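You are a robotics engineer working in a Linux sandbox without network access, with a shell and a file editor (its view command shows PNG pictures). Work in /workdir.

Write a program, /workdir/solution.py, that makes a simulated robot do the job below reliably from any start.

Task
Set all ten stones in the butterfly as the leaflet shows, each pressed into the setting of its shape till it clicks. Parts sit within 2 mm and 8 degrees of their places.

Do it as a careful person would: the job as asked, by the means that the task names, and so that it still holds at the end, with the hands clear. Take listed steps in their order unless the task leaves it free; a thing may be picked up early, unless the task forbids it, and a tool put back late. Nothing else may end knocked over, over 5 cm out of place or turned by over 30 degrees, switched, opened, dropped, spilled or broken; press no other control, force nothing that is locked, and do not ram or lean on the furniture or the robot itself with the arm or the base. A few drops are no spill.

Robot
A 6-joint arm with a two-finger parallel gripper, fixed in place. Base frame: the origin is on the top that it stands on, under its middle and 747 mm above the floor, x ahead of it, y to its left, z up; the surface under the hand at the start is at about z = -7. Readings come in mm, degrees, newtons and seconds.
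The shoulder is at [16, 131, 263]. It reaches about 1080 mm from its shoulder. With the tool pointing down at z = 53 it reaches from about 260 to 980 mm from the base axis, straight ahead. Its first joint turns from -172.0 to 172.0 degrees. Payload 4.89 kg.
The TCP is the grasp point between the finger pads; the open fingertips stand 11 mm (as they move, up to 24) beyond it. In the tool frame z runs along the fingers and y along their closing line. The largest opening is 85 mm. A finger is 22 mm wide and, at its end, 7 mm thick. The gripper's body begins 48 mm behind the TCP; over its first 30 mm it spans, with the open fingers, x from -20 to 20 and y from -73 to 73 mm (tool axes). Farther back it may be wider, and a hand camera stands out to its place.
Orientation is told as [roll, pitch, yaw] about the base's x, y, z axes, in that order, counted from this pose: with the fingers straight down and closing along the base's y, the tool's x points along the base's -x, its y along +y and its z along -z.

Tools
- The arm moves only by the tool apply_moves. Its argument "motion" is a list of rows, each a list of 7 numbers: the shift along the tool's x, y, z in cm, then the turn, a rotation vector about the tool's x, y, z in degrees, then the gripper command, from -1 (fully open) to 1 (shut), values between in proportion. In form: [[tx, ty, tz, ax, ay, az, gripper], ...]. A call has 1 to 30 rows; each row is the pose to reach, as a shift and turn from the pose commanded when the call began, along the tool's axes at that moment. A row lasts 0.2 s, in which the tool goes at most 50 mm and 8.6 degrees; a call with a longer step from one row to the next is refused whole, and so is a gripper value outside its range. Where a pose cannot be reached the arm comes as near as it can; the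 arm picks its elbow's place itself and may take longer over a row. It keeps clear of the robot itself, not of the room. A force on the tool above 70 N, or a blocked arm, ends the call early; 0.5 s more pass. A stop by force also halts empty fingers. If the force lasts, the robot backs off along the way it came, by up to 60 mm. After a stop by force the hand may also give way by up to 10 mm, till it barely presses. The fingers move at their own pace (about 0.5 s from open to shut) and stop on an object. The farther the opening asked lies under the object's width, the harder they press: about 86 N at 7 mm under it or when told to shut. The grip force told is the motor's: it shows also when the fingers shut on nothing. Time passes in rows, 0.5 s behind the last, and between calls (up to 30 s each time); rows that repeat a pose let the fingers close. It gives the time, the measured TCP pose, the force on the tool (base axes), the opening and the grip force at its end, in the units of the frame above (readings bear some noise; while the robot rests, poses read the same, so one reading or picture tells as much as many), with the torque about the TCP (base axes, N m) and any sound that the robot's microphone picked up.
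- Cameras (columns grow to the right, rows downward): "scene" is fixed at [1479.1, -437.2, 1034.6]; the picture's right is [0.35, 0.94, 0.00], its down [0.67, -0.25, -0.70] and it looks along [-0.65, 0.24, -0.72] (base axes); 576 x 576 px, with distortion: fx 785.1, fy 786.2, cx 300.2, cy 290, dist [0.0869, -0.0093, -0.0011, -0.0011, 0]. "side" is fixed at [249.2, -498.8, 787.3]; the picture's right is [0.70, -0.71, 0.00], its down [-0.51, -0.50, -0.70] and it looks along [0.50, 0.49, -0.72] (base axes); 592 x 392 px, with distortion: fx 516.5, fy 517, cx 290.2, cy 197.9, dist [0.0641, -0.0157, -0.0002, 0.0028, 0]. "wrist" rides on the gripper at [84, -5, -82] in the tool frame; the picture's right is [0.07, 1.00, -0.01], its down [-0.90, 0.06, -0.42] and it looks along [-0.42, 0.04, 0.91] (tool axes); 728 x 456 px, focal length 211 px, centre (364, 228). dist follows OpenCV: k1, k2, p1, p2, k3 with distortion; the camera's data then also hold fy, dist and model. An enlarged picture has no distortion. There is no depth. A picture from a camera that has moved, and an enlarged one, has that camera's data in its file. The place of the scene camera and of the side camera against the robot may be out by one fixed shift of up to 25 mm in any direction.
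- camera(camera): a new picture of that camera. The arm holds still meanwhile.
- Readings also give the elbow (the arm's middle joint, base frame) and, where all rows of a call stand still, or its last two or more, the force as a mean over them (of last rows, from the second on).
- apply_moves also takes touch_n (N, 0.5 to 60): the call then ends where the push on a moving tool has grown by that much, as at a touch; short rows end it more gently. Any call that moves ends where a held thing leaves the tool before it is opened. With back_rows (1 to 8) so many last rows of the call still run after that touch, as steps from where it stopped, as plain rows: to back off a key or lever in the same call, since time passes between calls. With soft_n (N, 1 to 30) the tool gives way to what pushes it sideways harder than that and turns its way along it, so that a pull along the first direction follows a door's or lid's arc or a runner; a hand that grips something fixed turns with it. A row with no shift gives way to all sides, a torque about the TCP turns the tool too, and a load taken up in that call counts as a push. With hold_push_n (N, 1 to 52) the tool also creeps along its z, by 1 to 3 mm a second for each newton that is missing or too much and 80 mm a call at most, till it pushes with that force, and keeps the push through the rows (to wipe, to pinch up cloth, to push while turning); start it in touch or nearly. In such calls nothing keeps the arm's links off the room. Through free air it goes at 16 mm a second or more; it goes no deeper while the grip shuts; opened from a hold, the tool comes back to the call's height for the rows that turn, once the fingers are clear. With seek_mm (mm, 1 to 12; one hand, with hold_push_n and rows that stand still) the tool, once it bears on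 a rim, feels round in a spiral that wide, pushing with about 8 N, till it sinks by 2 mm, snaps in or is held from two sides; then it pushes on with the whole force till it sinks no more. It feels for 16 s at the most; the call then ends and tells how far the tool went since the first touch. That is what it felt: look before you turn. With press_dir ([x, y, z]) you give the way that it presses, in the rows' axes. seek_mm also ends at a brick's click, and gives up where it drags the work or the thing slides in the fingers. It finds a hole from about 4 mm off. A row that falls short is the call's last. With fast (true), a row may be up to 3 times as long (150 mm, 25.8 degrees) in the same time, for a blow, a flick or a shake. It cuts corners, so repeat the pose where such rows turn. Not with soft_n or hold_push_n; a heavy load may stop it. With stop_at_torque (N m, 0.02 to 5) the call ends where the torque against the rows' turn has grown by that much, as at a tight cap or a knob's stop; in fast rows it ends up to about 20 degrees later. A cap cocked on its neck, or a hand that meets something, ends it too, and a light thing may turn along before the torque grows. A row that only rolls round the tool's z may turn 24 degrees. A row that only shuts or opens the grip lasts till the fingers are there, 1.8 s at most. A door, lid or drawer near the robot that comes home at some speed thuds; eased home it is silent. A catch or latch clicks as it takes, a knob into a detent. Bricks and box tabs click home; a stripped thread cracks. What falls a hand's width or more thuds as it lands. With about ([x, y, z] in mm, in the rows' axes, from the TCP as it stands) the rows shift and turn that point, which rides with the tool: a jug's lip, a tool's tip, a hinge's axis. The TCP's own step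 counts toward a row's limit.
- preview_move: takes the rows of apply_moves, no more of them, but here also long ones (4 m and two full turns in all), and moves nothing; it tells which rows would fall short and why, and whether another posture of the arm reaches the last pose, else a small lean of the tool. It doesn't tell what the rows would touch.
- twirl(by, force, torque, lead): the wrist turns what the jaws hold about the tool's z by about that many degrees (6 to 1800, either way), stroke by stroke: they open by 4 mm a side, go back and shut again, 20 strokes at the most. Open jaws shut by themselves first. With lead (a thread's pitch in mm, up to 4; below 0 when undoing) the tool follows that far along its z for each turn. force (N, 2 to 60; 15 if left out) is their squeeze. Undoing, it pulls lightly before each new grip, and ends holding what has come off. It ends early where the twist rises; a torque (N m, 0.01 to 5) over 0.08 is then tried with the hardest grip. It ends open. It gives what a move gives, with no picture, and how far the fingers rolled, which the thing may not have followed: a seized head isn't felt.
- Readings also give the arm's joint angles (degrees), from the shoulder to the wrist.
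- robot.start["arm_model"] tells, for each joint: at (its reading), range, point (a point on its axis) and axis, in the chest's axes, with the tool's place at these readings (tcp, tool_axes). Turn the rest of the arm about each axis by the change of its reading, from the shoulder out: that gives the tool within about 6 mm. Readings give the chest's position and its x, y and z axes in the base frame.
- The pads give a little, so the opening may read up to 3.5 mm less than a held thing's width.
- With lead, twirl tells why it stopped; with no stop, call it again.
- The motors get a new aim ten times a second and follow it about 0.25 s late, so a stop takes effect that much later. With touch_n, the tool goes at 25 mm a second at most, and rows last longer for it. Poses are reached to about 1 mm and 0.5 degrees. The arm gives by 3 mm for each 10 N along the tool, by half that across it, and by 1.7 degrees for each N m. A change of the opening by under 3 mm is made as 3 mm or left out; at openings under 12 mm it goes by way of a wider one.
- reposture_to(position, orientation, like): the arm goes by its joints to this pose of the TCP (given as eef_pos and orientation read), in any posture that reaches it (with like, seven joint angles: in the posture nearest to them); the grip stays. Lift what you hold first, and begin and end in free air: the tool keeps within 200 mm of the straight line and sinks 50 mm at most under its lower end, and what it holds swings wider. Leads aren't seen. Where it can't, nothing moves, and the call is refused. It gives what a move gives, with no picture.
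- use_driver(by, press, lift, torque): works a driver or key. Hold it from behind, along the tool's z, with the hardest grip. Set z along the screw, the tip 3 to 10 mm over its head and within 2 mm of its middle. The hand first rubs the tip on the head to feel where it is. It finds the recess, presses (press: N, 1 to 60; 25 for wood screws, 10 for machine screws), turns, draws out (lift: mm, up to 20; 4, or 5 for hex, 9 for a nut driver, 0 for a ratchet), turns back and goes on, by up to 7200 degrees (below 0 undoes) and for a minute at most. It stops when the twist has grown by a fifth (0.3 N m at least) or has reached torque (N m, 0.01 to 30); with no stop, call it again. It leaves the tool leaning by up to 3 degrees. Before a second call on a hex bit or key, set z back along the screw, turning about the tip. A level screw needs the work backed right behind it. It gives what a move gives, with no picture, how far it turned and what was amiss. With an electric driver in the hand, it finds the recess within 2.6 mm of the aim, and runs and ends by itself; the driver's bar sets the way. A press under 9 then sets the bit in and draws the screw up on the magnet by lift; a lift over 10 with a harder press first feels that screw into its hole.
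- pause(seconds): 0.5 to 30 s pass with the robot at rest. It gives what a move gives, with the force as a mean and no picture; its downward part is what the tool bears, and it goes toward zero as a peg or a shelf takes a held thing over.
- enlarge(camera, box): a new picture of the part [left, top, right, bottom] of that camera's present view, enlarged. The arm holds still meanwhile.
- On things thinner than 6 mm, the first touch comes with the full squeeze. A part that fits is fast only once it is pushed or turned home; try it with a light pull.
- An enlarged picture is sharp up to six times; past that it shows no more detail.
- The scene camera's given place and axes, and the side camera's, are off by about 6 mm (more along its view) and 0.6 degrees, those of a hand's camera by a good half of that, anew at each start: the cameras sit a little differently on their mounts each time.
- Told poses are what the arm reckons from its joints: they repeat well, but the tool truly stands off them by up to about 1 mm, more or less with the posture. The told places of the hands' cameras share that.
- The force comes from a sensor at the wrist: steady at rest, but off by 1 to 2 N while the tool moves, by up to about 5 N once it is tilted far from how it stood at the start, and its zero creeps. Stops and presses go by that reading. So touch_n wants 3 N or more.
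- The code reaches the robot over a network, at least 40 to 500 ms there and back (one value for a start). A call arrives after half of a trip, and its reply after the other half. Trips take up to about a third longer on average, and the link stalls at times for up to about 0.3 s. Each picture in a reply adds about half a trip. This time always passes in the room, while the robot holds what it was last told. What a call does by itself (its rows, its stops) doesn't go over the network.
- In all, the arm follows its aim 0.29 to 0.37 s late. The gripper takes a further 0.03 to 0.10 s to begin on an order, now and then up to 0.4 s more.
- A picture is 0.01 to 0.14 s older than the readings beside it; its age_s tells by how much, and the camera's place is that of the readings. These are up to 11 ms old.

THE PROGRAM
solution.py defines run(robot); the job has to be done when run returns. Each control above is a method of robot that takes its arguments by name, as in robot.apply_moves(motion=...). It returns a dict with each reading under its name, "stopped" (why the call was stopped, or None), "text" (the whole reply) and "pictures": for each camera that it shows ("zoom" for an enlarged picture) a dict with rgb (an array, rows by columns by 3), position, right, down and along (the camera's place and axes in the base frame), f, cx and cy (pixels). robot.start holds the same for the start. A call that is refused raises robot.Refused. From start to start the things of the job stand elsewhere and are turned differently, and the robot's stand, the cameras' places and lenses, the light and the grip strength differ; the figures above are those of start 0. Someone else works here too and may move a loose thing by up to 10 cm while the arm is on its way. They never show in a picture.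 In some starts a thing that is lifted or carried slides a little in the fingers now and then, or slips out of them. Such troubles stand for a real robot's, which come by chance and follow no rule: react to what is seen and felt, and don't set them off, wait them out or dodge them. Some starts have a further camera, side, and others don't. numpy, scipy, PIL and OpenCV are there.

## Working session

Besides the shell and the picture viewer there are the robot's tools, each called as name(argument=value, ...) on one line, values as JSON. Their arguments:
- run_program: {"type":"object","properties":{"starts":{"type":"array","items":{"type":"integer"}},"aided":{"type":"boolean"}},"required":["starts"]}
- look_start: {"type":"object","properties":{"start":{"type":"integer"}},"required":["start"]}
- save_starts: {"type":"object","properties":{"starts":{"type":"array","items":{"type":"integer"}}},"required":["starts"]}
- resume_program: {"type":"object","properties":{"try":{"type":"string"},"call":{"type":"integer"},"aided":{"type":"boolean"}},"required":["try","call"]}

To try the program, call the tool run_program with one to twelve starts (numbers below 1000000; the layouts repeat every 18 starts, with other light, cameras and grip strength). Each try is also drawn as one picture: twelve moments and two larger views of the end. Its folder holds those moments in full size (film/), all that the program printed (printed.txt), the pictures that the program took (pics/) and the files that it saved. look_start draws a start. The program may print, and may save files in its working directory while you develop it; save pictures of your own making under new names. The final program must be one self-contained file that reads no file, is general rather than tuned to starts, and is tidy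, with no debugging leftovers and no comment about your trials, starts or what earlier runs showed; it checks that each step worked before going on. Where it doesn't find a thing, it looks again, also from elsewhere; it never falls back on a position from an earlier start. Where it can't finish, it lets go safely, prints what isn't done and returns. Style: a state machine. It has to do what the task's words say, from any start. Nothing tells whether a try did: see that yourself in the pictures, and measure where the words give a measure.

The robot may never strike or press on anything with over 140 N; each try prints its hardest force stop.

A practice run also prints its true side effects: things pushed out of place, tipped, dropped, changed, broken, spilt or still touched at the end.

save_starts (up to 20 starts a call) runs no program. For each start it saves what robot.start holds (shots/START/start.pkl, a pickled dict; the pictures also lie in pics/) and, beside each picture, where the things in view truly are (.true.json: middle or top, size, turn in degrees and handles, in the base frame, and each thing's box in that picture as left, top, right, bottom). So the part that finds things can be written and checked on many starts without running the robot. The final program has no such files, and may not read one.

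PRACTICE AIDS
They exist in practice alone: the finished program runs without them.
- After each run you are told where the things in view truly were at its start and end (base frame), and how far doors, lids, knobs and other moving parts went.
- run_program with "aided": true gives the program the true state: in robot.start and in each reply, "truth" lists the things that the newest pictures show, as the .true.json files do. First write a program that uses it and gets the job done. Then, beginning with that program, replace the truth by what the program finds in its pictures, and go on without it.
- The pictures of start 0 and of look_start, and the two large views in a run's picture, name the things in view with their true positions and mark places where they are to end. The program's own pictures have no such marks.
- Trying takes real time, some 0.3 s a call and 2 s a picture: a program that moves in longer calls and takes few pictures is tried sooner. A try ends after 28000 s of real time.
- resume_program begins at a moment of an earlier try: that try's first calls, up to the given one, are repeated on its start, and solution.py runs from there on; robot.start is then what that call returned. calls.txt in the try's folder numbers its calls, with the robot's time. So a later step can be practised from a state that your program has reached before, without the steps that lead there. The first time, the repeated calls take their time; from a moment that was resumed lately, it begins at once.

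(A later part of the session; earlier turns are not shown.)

```bash
cd /workdir && ls && wc -l src/*.py dev/*.py && cat src/a_head.py src/b_plaque.py
```

```text
__pycache__
dev
pics
runs
shots
solution.py
src
start0
  194 src/a_head.py
  124 src/b_plaque.py
  162 src/c_stone.py
   48 src/d_room.py
  168 src/e_hand.py
  404 src/f_job.py
   43 dev/base.py
   17 dev/geo.py
   54 dev/hook.py
   15 dev/lib.py
   59 dev/model1.py
   12 dev/mont.py
   16 dev/ort1.py
    7 dev/ort2.py
   19 dev/rec.py
   10 dev/shots.py
   41 dev/stone1.py
   24 dev/stone2.py
   25 dev/t_blob.py
   11 dev/t_cal.py
   13 dev/t_coarse.py
   27 dev/t_col.py
   14 dev/t_depth.py
   15 dev/t_facet.py
   83 dev/x_ins.py
   28 dev/x_scan.py
 1633 total
"""Sets the ten stones of the jewelled butterfly, in the leaflet's order.

Lengths are in mm and angles in degrees, in the robot's base frame unless said otherwise.
"""
from collections import Counter
from dataclasses import dataclass, replace

import cv2
import numpy as np
from scipy import ndimage
from scipy.interpolate import CubicSpline
from scipy.optimize import least_squares, minimize
from scipy.spatial import KDTree
from scipy.spatial.transform import Rotation


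# ---------------------------------------------------------------- geometry

UP = np.array([0.0, 0.0, 1.0])


def spin(yaw):
    c, s = np.cos(np.radians(yaw)), np.sin(np.radians(yaw))
    return np.array([[c, -s, 0.0], [s, c, 0.0], [0.0, 0.0, 1.0]])


def turn(vector):
    return Rotation.from_rotvec(vector, degrees=True).as_matrix()


def turn_vector(matrix):
    return Rotation.from_matrix(matrix).as_rotvec(degrees=True)


def wrap(angle, period=360.0):
    return (angle + period / 2) % period - period / 2


def bearing(vector):
    return np.degrees(np.arctan2(vector[1], vector[0]))


def unit(vectors):
    return vectors / (np.linalg.norm(vectors, axis=-1, keepdims=True) + 1e-12)


def apart(a, b):
    """Level distance of two points."""
    return float(np.hypot(a[0] - b[0], a[1] - b[1]))


def at_height(points, z):
    points = np.asarray(points, float)[..., :2]
    return np.concatenate([points, np.full(points.shape[:-1] + (1,), float(z))], axis=-1)


def polygon(corners, a, b):
    angles = np.arange(corners) * 2 * np.pi / corners
    return np.column_stack([a * np.cos(angles), b * np.sin(angles)])


def mirrored(half):
    """The whole anticlockwise outline, from its right half listed bottom to top."""
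    return np.array(half + [(-x, y) for x, y in half[::-1] if x > 0], float)


def blur(image, sigma):
    return cv2.GaussianBlur(image.astype(np.float32), (0, 0), sigma)


def sample(image, pixels):
    """The image at a 2-D array of pixels; NaN outside it."""
    pixels = np.clip(pixels, -1e4, 1e4).astype(np.float32)
    return cv2.remap(image, pixels[..., 0], pixels[..., 1], cv2.INTER_LINEAR,
                     borderValue=(np.nan,) * 4)


def climb(score, start, steps):
    """The nearest maximum of a score, and its value."""
    simplex = np.asarray(start, float) + np.vstack([np.zeros(len(steps)), np.diag(steps)])
    best = minimize(lambda x: -score(x), simplex[0], method="Nelder-Mead",
                    options=dict(initial_simplex=simplex, xatol=0.02, fatol=1e-4, maxfev=400))
    return best.x, -best.fun


# ---------------------------------------------------------------- the kit, at its nominal size

PLAQUE_HALF = np.array([110.0, 85.0])
BOARD_TOP, GOLD_TOP, RIM_TOP = 14.0, 16.0, 20.5       # over the table
FOOT, GIRDLE, STONE_TOP = 1.0, 9.4, 14.0              # over a stone's underside
WINGS = (
    [(15.6, 30.5), (18.3, 34.2), (25.4, 41.6), (34.1, 49.0), (42.5, 54.7), (54.3, 60.6),
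     (66.2, 64.4), (76.4, 66.0), (84.1, 64.9), (89.1, 61.2), (92.2, 55.8), (93.7, 48.6),
     (92.3, 39.8), (88.5, 29.5), (82.6, 19.2), (74.3, 9.9), (64.5, 2.3), (52.6, -2.7),
     (40.0, -4.5)],
    [(39.9, -7.7), (48.1, -10.8), (59.6, -17.3), (68.1, -24.9), (75.6, -33.5), (81.3, -43.5),
     (83.5, -53.8), (83.0, -61.0), (79.1, -66.9), (71.9, -70.7), (63.0, -72.0), (52.7, -69.8),
     (41.4, -64.6), (31.2, -58.3), (21.9, -49.7), (14.5, -38.7), (9.2, -27.7)],
)


@dataclass(frozen=True, eq=False)
class Cut:
    """A kind of stone, in the axes that it has in its setting."""
    name: str
    outline: np.ndarray
    period: float           # the turn after which it looks the same
    tint: tuple             # log(red / green), log(blue / green) in white light
    closing: float          # the direction in which the fingers close on it
    waist: tuple = (0, 0)   # the point that they close on

    @property
    def width(self):
        return np.ptp(self.outline @ spin(self.closing)[:2, 0])


LONG = Cut("long", mirrored([(0.6, -20), (4.7, -13.3), (6.9, -6.7), (7.55, 0), (6.9, 6.7),
                             (4.7, 13.3), (0.6, 20)]), 180, (0.42, 0.57), 0)
HEXAGON = Cut("hexagon", polygon(6, 9, 9), 60, (-0.47, -0.65), 30)
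OVAL = Cut("oval", polygon(16, 16, 11), 180, (-0.85, -0.1), 90)
DROP = Cut("drop", mirrored([(2.23, -14.75), (6.25, -12.8), (9, -9.33), (10, -5), (9, -0.65),
                             (1.3, 13.85), (0, 15)]), 360, (0.53, 0.13), 0, (0, -5))
ROUND = Cut("round", polygon(16, 8, 8), 22.5, (1.0, -0.25), 11.25)
SQUARE = Cut("square", polygon(4, 10.3, 10.3), 90, (-0.33, 0.43), 45)
CUTS = (LONG, HEXAGON, OVAL, DROP, ROUND, SQUARE)

# The leaflet's steps: each cut, and the middles of its settings on the plaque.
STEPS = (
    (LONG, [(0, -8)]),
    (HEXAGON, [(0, 32)]),
    (OVAL, [(-41, 19), (41, 19)]),
    (DROP, [(-34, -28), (34, -28)]),
    (ROUND, [(-73, 47), (73, 47)]),
    (SQUARE, [(-65, -52), (65, -52)]),
)


# ---------------------------------------------------------------- pictures

class View:
    """A picture with its camera; hidden tells which points the hand covers in it."""

    def __init__(self, picture, mount=np.zeros(6), hidden=lambda points: np.False_):
        self.hidden = hidden
        self.rgb = np.asarray(picture["rgb"], np.float32)
        self.size = np.array(self.rgb.shape[1::-1])
        self.focal = np.array([picture["f"], picture.get("fy", picture["f"])], float)
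        self.middle = np.array([picture["cx"], picture["cy"]], float) - 0.5
        self.radial = np.asarray(picture.get("dist", (0, 0)), float)[:2]
        self.told_place = np.asarray(picture["position"], float)
        self.told_axes = Rotation.from_matrix(
            np.column_stack([picture["right"], picture["down"], picture["along"]])).as_matrix()
        self.remount(mount)

    def remount(self, mount):
        """Corrects the told pose by a shift and a turn in the camera's own axes."""
        self.mount = mount
        self.place = self.told_place + self.told_axes @ mount[:3]
        self.axes = self.told_axes @ turn(mount[3:])

    def project(self, points):
        local = (points - self.place) @ self.axes
        flat = np.clip(local[..., :2] / np.maximum(local[..., 2:], 1e-3), -9, 9)
        if self.radial.any():
            r2 = np.minimum((flat ** 2).sum(-1, keepdims=True), 1.0)
            flat = flat * (1 + self.radial[0] * r2 + self.radial[1] * r2 ** 2)
        return self.middle + self.focal * flat

    def detail(self, point):
        """Pixels to a mm at this point."""
        return self.focal[0] / max((point - self.place) @ self.axes[:, 2], 1.0)

    def from_above(self, centre, reach, step):
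        """The level square round centre as an image (columns along x), and its points."""
        ticks = np.arange(-round(reach / step), round(reach / step) + 1) * step
        points = centre + at_height(np.dstack(np.meshgrid(ticks, ticks)), 0)
        smooth = blur(self.rgb, np.clip(0.4 * step * self.detail(centre), 0.3, 2.5))
        return sample(smooth, self.project(points)), points


def stencil(outlines, yaw, reach, step):
    """Filled outlines, turned by yaw, on a grid like that of View.from_above."""
    n, fine = round(reach / step), 4
    image = np.zeros((fine * (2 * n + 1),) * 2, np.uint8)
    for outline in outlines:
        corners = (np.asarray(outline) @ spin(yaw)[:2, :2].T / step + n + 0.5) * fine - 0.5
        cv2.fillPoly(image, [np.round(corners).astype(np.int32)], 1)
    return cv2.resize(image.astype(np.float32), (2 * n + 1,) * 2, interpolation=cv2.INTER_AREA)


def slide(image, kernel):
    return cv2.filter2D(image, -1, kernel, borderType=cv2.BORDER_CONSTANT)


# ---------------------------------------------------------------- seeing the plaque

@dataclass(frozen=True, eq=False)
class Plaque:
    place: np.ndarray       # its middle, level with the gold
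    yaw: float
    scale: float = 1.0

    def point(self, xy, height=GOLD_TOP):
        """Where nominal points of the plaque are."""
        return self.place + self.scale * at_height(xy, height - GOLD_TOP) @ spin(self.yaw).T

    def beyond(self, points):
        """How far points lie outside the plaque's edge; negative inside."""
        local = (at_height(points, 0) - self.place) @ spin(self.yaw)
        return (np.abs(local[..., :2]) - self.scale * PLAQUE_HALF).max(-1)

    @property
    def table(self):
        return self.place[2] - self.scale * GOLD_TOP


def wing_edges():
    """Points along the edges of the four wings, and their outward normals."""
    points, normals = [], []
    for knots in WINGS:
        run = np.r_[0, np.cumsum(np.linalg.norm(np.diff(knots, axis=0), axis=1))]
        curve, where = CubicSpline(run, knots), np.arange(0, run[-1], 2.0)
        for side in ([1, 1], [-1, 1]):
            points.append(curve(where) * side)
            normals.append(unit(curve(where, 1))[:, ::-1] * [-1, 1] * side)
    return np.vstack(points), np.vstack(normals)


WING_POINTS, WING_NORMALS = wing_edges()


def spot_plaque(view, centre, reach, step, scale=1.0):
    """The best match to a bright butterfly on a dark board round centre, and its correlation."""
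    image, points = view.from_above(centre, reach, step)
    seen = np.isfinite(image[..., 0]).astype(np.float32)
    light = np.nan_to_num(np.log((image[..., 0] + 20) / 120))
    board = [PLAQUE_HALF * [(1, 1), (-1, 1), (-1, -1), (1, -1)] * scale]
    gold = [mirrored((WINGS[0] + WINGS[1] + [(0, -31)])[::-1]) * scale,
            (polygon(12, 13, 13) + (0, 32)) * scale]
    best = (Plaque(centre, 0.0, scale), -1.0)
    for yaw in range(0, 360, 6):
        window = stencil([board[0] * 1.06], yaw, 160, step)
        pattern = window - stencil(board, yaw, 160, step) + stencil(gold, yaw, 160, step)
        count = np.maximum(slide(seen, window), 1)
        bright, mean = slide(seen, pattern) / count, slide(light, window) / count
        spread = np.maximum(slide(light ** 2, window) / count - mean ** 2, 0.01)
        score = (slide(light, pattern) / count - mean * bright) / np.sqrt(
            spread * np.maximum(bright * (1 - bright), 0.1))
        score *= np.minimum(count / (0.8 * window.sum()), 1)
        peak = np.unravel_index(score.argmax(), score.shape)
        if score[peak] > best[1]:
            best = (Plaque(points[peak], float(yaw), scale), float(score[peak]))
    return best


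def trace_wings(view, plaque, reach):
    """Seeks the step from gold to dark within reach of each point of the wings' edges.

    Gives the indices of those found, their pixels, the normals scaled so as to turn pixels
    into mm, and how many were in view.
    """
    pixels = view.project(plaque.point(WING_POINTS))
    along = view.project(plaque.point(WING_POINTS + WING_NORMALS[:, ::-1] * [1, -1])) - pixels
    across = unit(along[:, ::-1] * [1, -1])
    gain = ((view.project(plaque.point(WING_POINTS + WING_NORMALS)) - pixels) * across).sum(1)
    across, gain = across * np.sign(gain)[:, None], np.maximum(np.abs(gain), 1e-3)
    half = max(3.0, reach * view.detail(plaque.place))
    offsets = np.arange(-half, half + 0.01, 0.5)
    profile = sample(blur(view.rgb[..., 0], 0.7),
                     pixels[:, None] + across[:, None] * offsets[:, None])
    inside = np.isfinite(profile).all(1) & ~view.hidden(plaque.point(WING_POINTS))
    profile = np.nan_to_num(profile)
    fall = -ndimage.gaussian_filter1d(profile, 1.5, order=1, mode="nearest")
    broad = -ndimage.gaussian_filter1d(np.log(profile + 20), 5, order=1, mode="nearest")
    near = np.abs(np.arange(len(offsets)) - broad.argmax(1)[:, None]) < 5
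    peak = np.clip((fall * near).argmax(1), 1, len(offsets) - 2)
    before, top, after = (fall[np.arange(len(peak)), peak + k] for k in (-1, 0, 1))
    offset = offsets[peak] + 0.25 * np.clip(
        (after - before) / np.maximum(2 * top - before - after, 1e-6), -1, 1)
    found = np.flatnonzero(inside & (top > 1.5) & (broad.max(1) > 0.015)
                           & (peak > 1) & (peak < len(offsets) - 2))
    return (found, (pixels + across * offset[:, None])[found], (across / gain[:, None])[found],
            int(inside.sum()))


def wing_errors(views, traces, plaque):
    points = plaque.point(WING_POINTS)
    return np.concatenate([((view.project(points[found]) - pixels) * normals).sum(1)
                           for view, (found, pixels, normals, _) in zip(views, traces)])


def fit_plaque(views, plaque, reaches=(6, 3, 1.2, 0.8), calibrate=False):
    """Fits the wings' edges; to calibrate, also the kit's size and the views' camera mount.

    Gives the plaque, and the share of the edges in view that fit closely.
    """
    doubts = np.array([20, 20, 3, 10] + [0.1, 2, 2, 0.3, 0.3, 0.3] * calibrate)
    level = views[0].told_axes[:2]

    def moved(x):
        if calibrate:
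            for view in views:
                view.remount(np.r_[x[5:7] @ level, x[7:]])
        return Plaque(plaque.place + x[:3], plaque.yaw + x[3], plaque.scale + sum(x[4:5]))

    def misfit(x, traces, slack):
        errors = wing_errors(views, traces, moved(x))
        return np.r_[np.sign(errors) * slack * np.sqrt(np.log1p((errors / slack) ** 2)),
                     0.3 * x / doubts]

    x = np.zeros(len(doubts))
    for reach in reaches:
        traces = [trace_wings(view, moved(x), reach) for view in views]
        x = least_squares(misfit, x, args=(traces, reach / 5), x_scale=doubts, max_nfev=30).x
    close = (np.abs(wing_errors(views, traces, moved(x))) < reaches[-1] / 2).sum()
    return moved(x), close / max(sum(trace[3] for trace in traces), 60)
```

```bash
cd /workdir && cat src/c_stone.py src/d_room.py src/e_hand.py
```

```text
# ---------------------------------------------------------------- seeing the stones

@dataclass(frozen=True, eq=False)
class Stone:
    cut: Cut
    place: np.ndarray       # the middle of its girdle
    axes: np.ndarray
    scale: float

    @property
    def yaw(self):
        return bearing(self.axes[:, 0])

    @property
    def tilt(self):
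        return np.degrees(np.arccos(np.clip(self.axes[2, 2], -1, 1)))

    def point(self, xy, height=GIRDLE):
        """Where nominal points of the stone are."""
        return self.place + self.scale * at_height(xy, height - GIRDLE) @ self.axes.T

    def rings(self):
        """The corners of its top facet, its girdle and its foot."""
        outline = self.cut.outline
        return np.array([self.point((outline + outline.mean(0)) / 2, STONE_TOP),
                         self.point(outline), self.point(outline, FOOT)])

    def moved(self, change):
        return replace(self, place=self.place + change[:3], axes=turn(change[3:]) @ self.axes)


@dataclass(frozen=True, eq=False)
class Blob:
    """A patch with the colour and about the size of a stone."""
    cut: Cut
    place: np.ndarray
    hull: np.ndarray
    merit: float


def tints(image):
    return np.log((image[..., [0, 2]] + 12) / (image[..., [1]] + 12))


def light_colour(view, plaque):
    """The colour of the light, as the plaque's grey board shows it."""
    spots = [(x, y) for x in (-102, 102) for y in range(-70, 71, 5)]
    grey = np.nanmedian(sample(view.rgb, view.project(plaque.point([spots], BOARD_TOP)))[0], axis=0)
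    return grey / grey[1]


def area_and_middle(corners):
    moments = cv2.moments(np.asarray(corners, np.float32))
    return moments["m00"], np.array([moments["m10"], moments["m01"]]) / max(moments["m00"], 1e-9)


def find_blobs(view, centre, reach, step, light, scale, cuts=CUTS):
    """The blobs in the level square round centre.

    A blob keeps its size as the tolerance for its colour grows; the longer, the more merit.
    """
    image, points = view.from_above(centre, reach, step)
    tint = tints(np.nan_to_num(image / light))
    blobs = []
    for cut in cuts:
        likeness = tint @ unit(np.array(cut.tint)) - 0.7 * np.abs(
            tint @ unit(np.array([-cut.tint[1], cut.tint[0]])))
        nominal = area_and_middle(cut.outline * scale)[0]
        stacks = []
        for level in np.arange(0.8, 0.02, -0.04):
            for contour in cv2.findContours((likeness > level).astype(np.uint8), cv2.RETR_EXTERNAL,
                                            cv2.CHAIN_APPROX_SIMPLE)[0]:
                filled = cv2.contourArea(contour) * step ** 2
                if not 0.4 * nominal < filled < 1.9 * nominal:
                    continue
                corners = cv2.convexHull(contour)[:, 0]
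                hull = points[corners[:, 1], corners[:, 0], :2]
                area, middle = area_and_middle(hull)
                length = np.linalg.norm(hull[:, None] - hull, axis=-1).max()
                if filled < 0.6 * area or length > 1.5 * scale * np.ptp(cut.outline):
                    continue
                stack = next((s for s in stacks if apart(s[-1][0], middle) < 6), [])
                if not stack:
                    stacks.append(stack)
                stack.append((middle, hull, corners))
        for stack in stacks:
            middle, hull, corners = stack[len(stack) * 2 // 3]
            inside = cv2.fillConvexPoly(np.zeros(likeness.shape, np.uint8), corners, 1) > 0
            purest = likeness[inside] >= np.median(likeness[inside])
            colour = np.median(tint[inside][purest], axis=0)
            stray = np.linalg.norm(colour - cut.tint) / np.linalg.norm(cut.tint)
            if len(stack) > 1 and stray < 0.65:
                blobs.append(Blob(cut, np.r_[middle, centre[2]], hull,
                                  min(len(stack), 6) / 6 * (1 - stray)))
    return blobs


def merged(blobs):
    """One blob for each place where there are any, of the cut with the most merit there."""
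    totals = [sum(other.merit for other in blobs
                  if other.cut is blob.cut and apart(other.place, blob.place) < 7) for blob in blobs]
    kept = []
    for total, blob in sorted(zip(totals, blobs), key=lambda pair: -pair[0] - pair[1].merit):
        if all(apart(blob.place, other.place) > 13 for other in kept):
            kept.append(replace(blob, merit=total))
    return kept


def upright_match(blob, scale):
    """The upright stone whose outline covers a blob best, and their overlap."""
    area, middle = area_and_middle(blob.cut.outline * scale)
    hull = (blob.hull - blob.place[:2]).astype(np.float32)
    yaws = np.arange(0, blob.cut.period, 2.0)
    shared = np.array([cv2.intersectConvexConvex(
        hull, ((blob.cut.outline * scale - middle) @ spin(yaw)[:2, :2].T).astype(np.float32))[0]
        for yaw in yaws])
    axes = spin(yaws[shared.argmax()])
    return (Stone(blob.cut, blob.place - axes @ at_height(middle, 0), axes, scale),
            shared.max() / (area + area_and_middle(hull)[0] - shared.max()))


def edge_contrast(view, image, stone, gap):
    """How clearly the colour changes across those edges of an upright stone that are in view."""
    rings = stone.rings()
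    corners = view.project(rings)
    sides = np.roll(corners, -1, axis=1) - corners
    weights = np.linalg.norm(sides, axis=-1) * [[2], [1], [1]]
    outward = np.cross(np.roll(rings[2], -1, axis=0) - rings[2], stone.axes[:, 2])
    weights[2] *= np.clip((unit(outward) * unit(view.place - rings[2])).sum(1) * 4 - 1, 0, 1)
    across = gap * unit(sides[..., ::-1] * [1, -1]).reshape(-1, 1, 2)
    pixels = corners.reshape(-1, 1, 2) + sides.reshape(-1, 1, 2) * np.linspace(0.1, 0.9, 12)[:, None]
    steps = np.nan_to_num(sample(image, pixels + across) - sample(image, pixels - across))
    steps = np.linalg.norm(steps.reshape(-1, 3, 4, 3).mean(2), axis=-1)
    return np.sqrt(steps).mean(1) @ weights.ravel() / (weights.sum() + 1e-9)


def fit_stone(view, guesses, freedoms, blurs=(0.5, 0.25, 0.12)):
    """The stone that fits the picture's edges best, going on from these guesses, and how
    much its edges stand out from their surroundings.

    Each row of freedoms is a shift and a turn that the stone may make, in any amount.
    """
    for softness in blurs:
        gap = max(softness * view.detail(guesses[0].place), 0.9)
        image = blur(np.log(view.rgb + 20), gap)
        fits = []
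        for guess in guesses:
            amounts, contrast = climb(
                lambda x: edge_contrast(view, image, guess.moved(x @ freedoms), gap),
                np.zeros(len(freedoms)), np.full(len(freedoms), softness))
            fits.append((contrast, guess.moved(amounts @ freedoms)))
        fits.sort(key=lambda fit: -fit[0])
        guesses = [stone for _, stone in fits[:3]]
    contrast, stone = fits[0]
    beside = [edge_contrast(view, image, stone.moved(np.r_[shift, 0, 0, 0, 0]), gap)
              for shift in polygon(8, 1.2, 1.2)]
    return stone, contrast / (np.mean(beside) + 1e-9)


ON_A_TOP = np.array([[1, 0, 0, 0, 0, 0], [0, 1, 0, 0, 0, 0], [0, 0, 0, 0, 0, 5.0]])


# ---------------------------------------------------------------- seeing what stands in the way

def texture(view):
    """The picture's fine pattern, whatever its exposure."""
    light = np.log(view.rgb + 25)
    return blur(light, 0.9) - blur(light, 3.0)


def level_map(view, z):
    """The homography from a level plane to the picture."""
    lens = np.array([[view.focal[0], 0, view.middle[0]], [0, view.focal[1], view.middle[1]],
                     [0, 0, 1]])
    return lens @ view.axes.T @ np.column_stack([[1, 0, 0], [0, 1, 0], z * UP - view.place])


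def raised_points(views, table):
    """Points that stand over the table, by stereo between the first view and the others."""
    first, size = views[0], tuple(views[0].size.tolist())
    patterns = [texture(view) for view in views]
    nearness, drop = np.arange(0.01, 3.2, 0.03), first.place[2] - table
    costs = []
    for z in first.place[2] - drop / nearness:
        to_plane = np.linalg.inv(level_map(first, z))
        misfit = sum(cv2.absdiff(patterns[0], cv2.warpPerspective(
            pattern, level_map(view, z) @ to_plane, size,
            flags=cv2.INTER_LINEAR | cv2.WARP_INVERSE_MAP))
            for view, pattern in zip(views[1:], patterns[1:]))
        costs.append(cv2.blur(misfit, (9, 9))[1::3, 1::3].sum(-1) / (len(views) - 1))
    costs = np.array(costs)
    best, least = costs[1:-1].argmin(0) + 1, costs[1:-1].min(0)
    rival = np.where(np.abs(np.arange(len(costs))[:, None, None] - best) > 3, costs, np.inf).min(0)
    rows, columns = np.nonzero((least < 0.75 * rival) & (rival - least > 0.015))
    best = best[rows, columns]
    before, at, after = (costs[best + k, rows, columns] for k in (-1, 0, 1))
    between = np.clip((before - after) / (2 * (np.maximum(before, after) - at) + 1e-9), -1, 1)
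    rays = np.column_stack([(np.column_stack([columns, rows]) * 3 + 1 - first.middle) / first.focal,
                            np.ones(len(rows))]) @ first.axes.T
    points = first.place - rays * (drop / (nearness[best] + 0.03 * between) / rays[:, 2])[:, None]
    points = points[points[:, 2] > table + 10]
    return points[KDTree(points).query_ball_point(points, 12.0, return_length=True) >= 8]


def thinned(points, cell=5.0):
    """The highest point in each cell of a level grid."""
    points = points[np.argsort(-points[:, 2])]
    return points[np.unique(np.round(points[:, :2] / cell), axis=0, return_index=True)[1]]


# ---------------------------------------------------------------- the hand

FINGERS_DOWN = np.diag([-1.0, 1.0, -1.0])
OPEN, SHUT = 85.0, 0.0
WRIST_SWING = 170.0                 # of the last joint, either way
PIVOT = np.array([60.0, 0.0, 0.0])  # the first joint's axis
WRIST_OFFSET = 133.0                # of the tool from the arm's plane


class Trouble(Exception):
    """A step did not come out as it should."""


def finger_length(opening):
    """How far the fingertips stand beyond the TCP; they swing on parallel links."""
    return np.sqrt(57.5 ** 2 - (opening / 2 - 5.5) ** 2) - 33.2


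def hand_axes(yaw):
    return spin(yaw) @ FINGERS_DOWN


def hand_gaps(points, opening):
    """How far points, in the tool's frame, are from the hand and all that is behind it."""
    half = opening / 2
    parts = np.array([                  # x from and to, half the width, height over the tips
        (-11, 11, half + 7, 0), (-11, 11, half + 13.5, 5), (-20, 20, half + 31, 44),
        (-20, 20, half / 2 + 51, 58), (-20, 20, 70, 72), (-40, 40, 40, 80), (-58, 0, 18, 88),
        (0, 108, 25, 95)])
    x, y, z = (points[..., k, None] for k in range(3))
    outside = np.array([np.maximum(parts[:, 0] - x, x - parts[:, 1]), np.abs(y) - parts[:, 2],
                        parts[:, 3] - finger_length(opening) + z])
    return (np.linalg.norm(np.maximum(outside, 0), axis=0) + np.minimum(outside.max(0), 0)).min(-1)


def clearance(points, place, axes, opening):
    """The least gap between the hand and these points."""
    local = (points - place) @ axes
    local = local[(np.hypot(local[:, 0], local[:, 1]) < 160) & (local[:, 2] < 70)]
    return hand_gaps(local, opening).min(initial=45.0)


def easy_yaw(place):
    """The yaw at which the last joint is in the middle of its range."""
    sideways = np.degrees(np.arcsin(WRIST_OFFSET / max(apart(place, PIVOT), 200.0)))
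    return bearing(place - PIVOT) - sideways


def wrist_yaws(place, yaw, period):
    """The yaws, whole periods away from this one, that the wrist can take at a place."""
    easy = easy_yaw(place)
    swings = wrap(yaw - easy + np.arange(0, 360, period))
    return easy + swings[np.abs(swings) < WRIST_SWING]


def within_reach(place, spare):
    """The nearest place that the arm reaches with the fingers down, and length to spare."""
    longest = np.hypot(np.sqrt(817.0 ** 2 - (place[2] - 21.0) ** 2) + 100.0, WRIST_OFFSET)
    radius = apart(place, PIVOT)
    allowed = np.clip(radius, 260.0 + spare, longest - spare)
    return at_height(PIVOT + (place - PIVOT) * allowed / radius, place[2])


class Hand:
    """Moves the tool in the base frame and takes the wrist camera's pictures."""

    def __init__(self, robot):
        self.robot = robot
        self.reading = robot.start
        self.opening = float(robot.start["gripper_width"])
        self.aim, self.aim_axes = self.place, self.axes
        self.clicks = 0
        self.mount = np.zeros(6)
        self.lens = View(robot.start["pictures"]["wrist"])
        self.eye = (self.lens.place - self.place) @ self.axes
        self.eye_axes = self.axes.T @ self.lens.axes

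    @property
    def place(self):
        return np.array(self.reading["eef_pos"], float)

    @property
    def axes(self):
        angles = Rotation.from_euler("xyz", self.reading["orientation"], degrees=True)
        return angles.as_matrix() @ FINGERS_DOWN

    @property
    def yaw(self):
        """Counted on through half turns, as the wrist's joints have it."""
        joints = self.reading["joint angles"]
        rough = joints[0] - joints[-1]
        return rough + wrap(bearing(self.aim_axes[:, 1]) - 90 - rough)

    @property
    def width(self):
        return self.reading["gripper_width"]

    def note(self, reading):
        self.reading = reading
        heard = [line for line in reading["text"].splitlines() if line.startswith("heard")]
        self.clicks += any("snap" in line or "click" in line for line in heard)

    def send(self, poses, **options):
        """Runs rows through these poses, and keeps track of the pose that is commanded."""
        grip = float(np.clip(1 - 2 * self.opening / OPEN, -1, 1))
        rows = [[*((place - self.aim) @ self.aim_axes / 10).tolist(),
                 *turn_vector(self.aim_axes.T @ axes).tolist(), grip] for place, axes in poses]
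        self.note(self.robot.apply_moves(motion=rows, **options))
        place, axes = poses[-1]
        miss, twist = self.place - place, turn_vector(self.axes @ axes.T)
        arrived = (not self.reading["stopped"] and "hold_push_n" not in options
                   and np.linalg.norm(miss) < 4 and np.linalg.norm(twist) < 1.5)
        trust = 0.35 if arrived else 1.0
        self.aim, self.aim_axes = place + trust * miss, turn(trust * twist) @ axes
        return arrived

    def move(self, place, yaw=None, lean=(0, 0, 0), pace=45.0, touch=None):
        """Goes straight to a pose, by pace mm a row; tells whether it got there.

        The lean is a turn about the tool's own axes, from fingers down.
        """
        start = np.r_[self.aim, self.yaw, turn_vector(hand_axes(self.yaw).T @ self.aim_axes)]
        way = (np.r_[place, start[3:]] if yaw is None else np.r_[place, yaw, lean]) - start
        count = int(max(np.linalg.norm(way[:3]) / pace,
                        (abs(way[3]) + np.linalg.norm(way[4:])) / 7.0)) + 1
        stops = start + way * np.arange(1, count + 1)[:, None] / count
        options = {} if touch is None else {"touch_n": touch}
        return all(self.send([(s[:3], hand_axes(s[3]) @ turn(s[4:])) for s in part], **options)
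                   for part in np.array_split(stops, -(-count // 28)))

    def go(self, *pose, **how):
        if not self.move(*pose, **how):
            raise Trouble("the hand was stopped on its way")

    def grip(self, opening):
        self.opening = opening
        self.send([(self.aim, self.aim_axes)] * 2)

    def push(self, force, **options):
        """Creeps along the fingers till the hand pushes with this force."""
        self.send([(self.aim, self.aim_axes)] * 7, hold_push_n=force, **options)

    def settle(self):
        self.note(self.robot.pause(seconds=0.5))

    def look(self, point, span):
        """An enlarged picture from the wrist, about span mm high, round a point."""
        place, axes, width = self.place, self.axes, self.width
        local = ((point - place) @ axes - self.eye) @ self.eye_axes
        detail = self.lens.focal[0] / max(local[2], 1.0)
        half = self.lens.size / 2 * np.clip(span * detail / self.lens.size[1], 1 / 6, 0.9)
        pixel = np.clip(self.lens.middle + detail * local[:2], half, self.lens.size - half)
        box = np.round(np.r_[pixel - half, pixel + half]).astype(int).tolist()

        def hidden(points):
            rays = (points - place) @ axes - self.eye
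            shares = np.clip((self.eye[0] - np.array([[11], [-11]]))
                             / np.maximum(-rays[:, 0], 1), 0, 1)
            return (hand_gaps(self.eye + rays * shares[..., None], width) < 5).any(0)

        picture = self.robot.enlarge(camera="wrist", box=box)["pictures"]["zoom"]
        return View(picture, self.mount, hidden)

    def eye_over(self, point, yaw, z, spare=10.0):
        """The TCP's place, at height z, that puts the camera over a point."""
        return within_reach(at_height(point - hand_axes(yaw) @ self.eye, z), spare)
```

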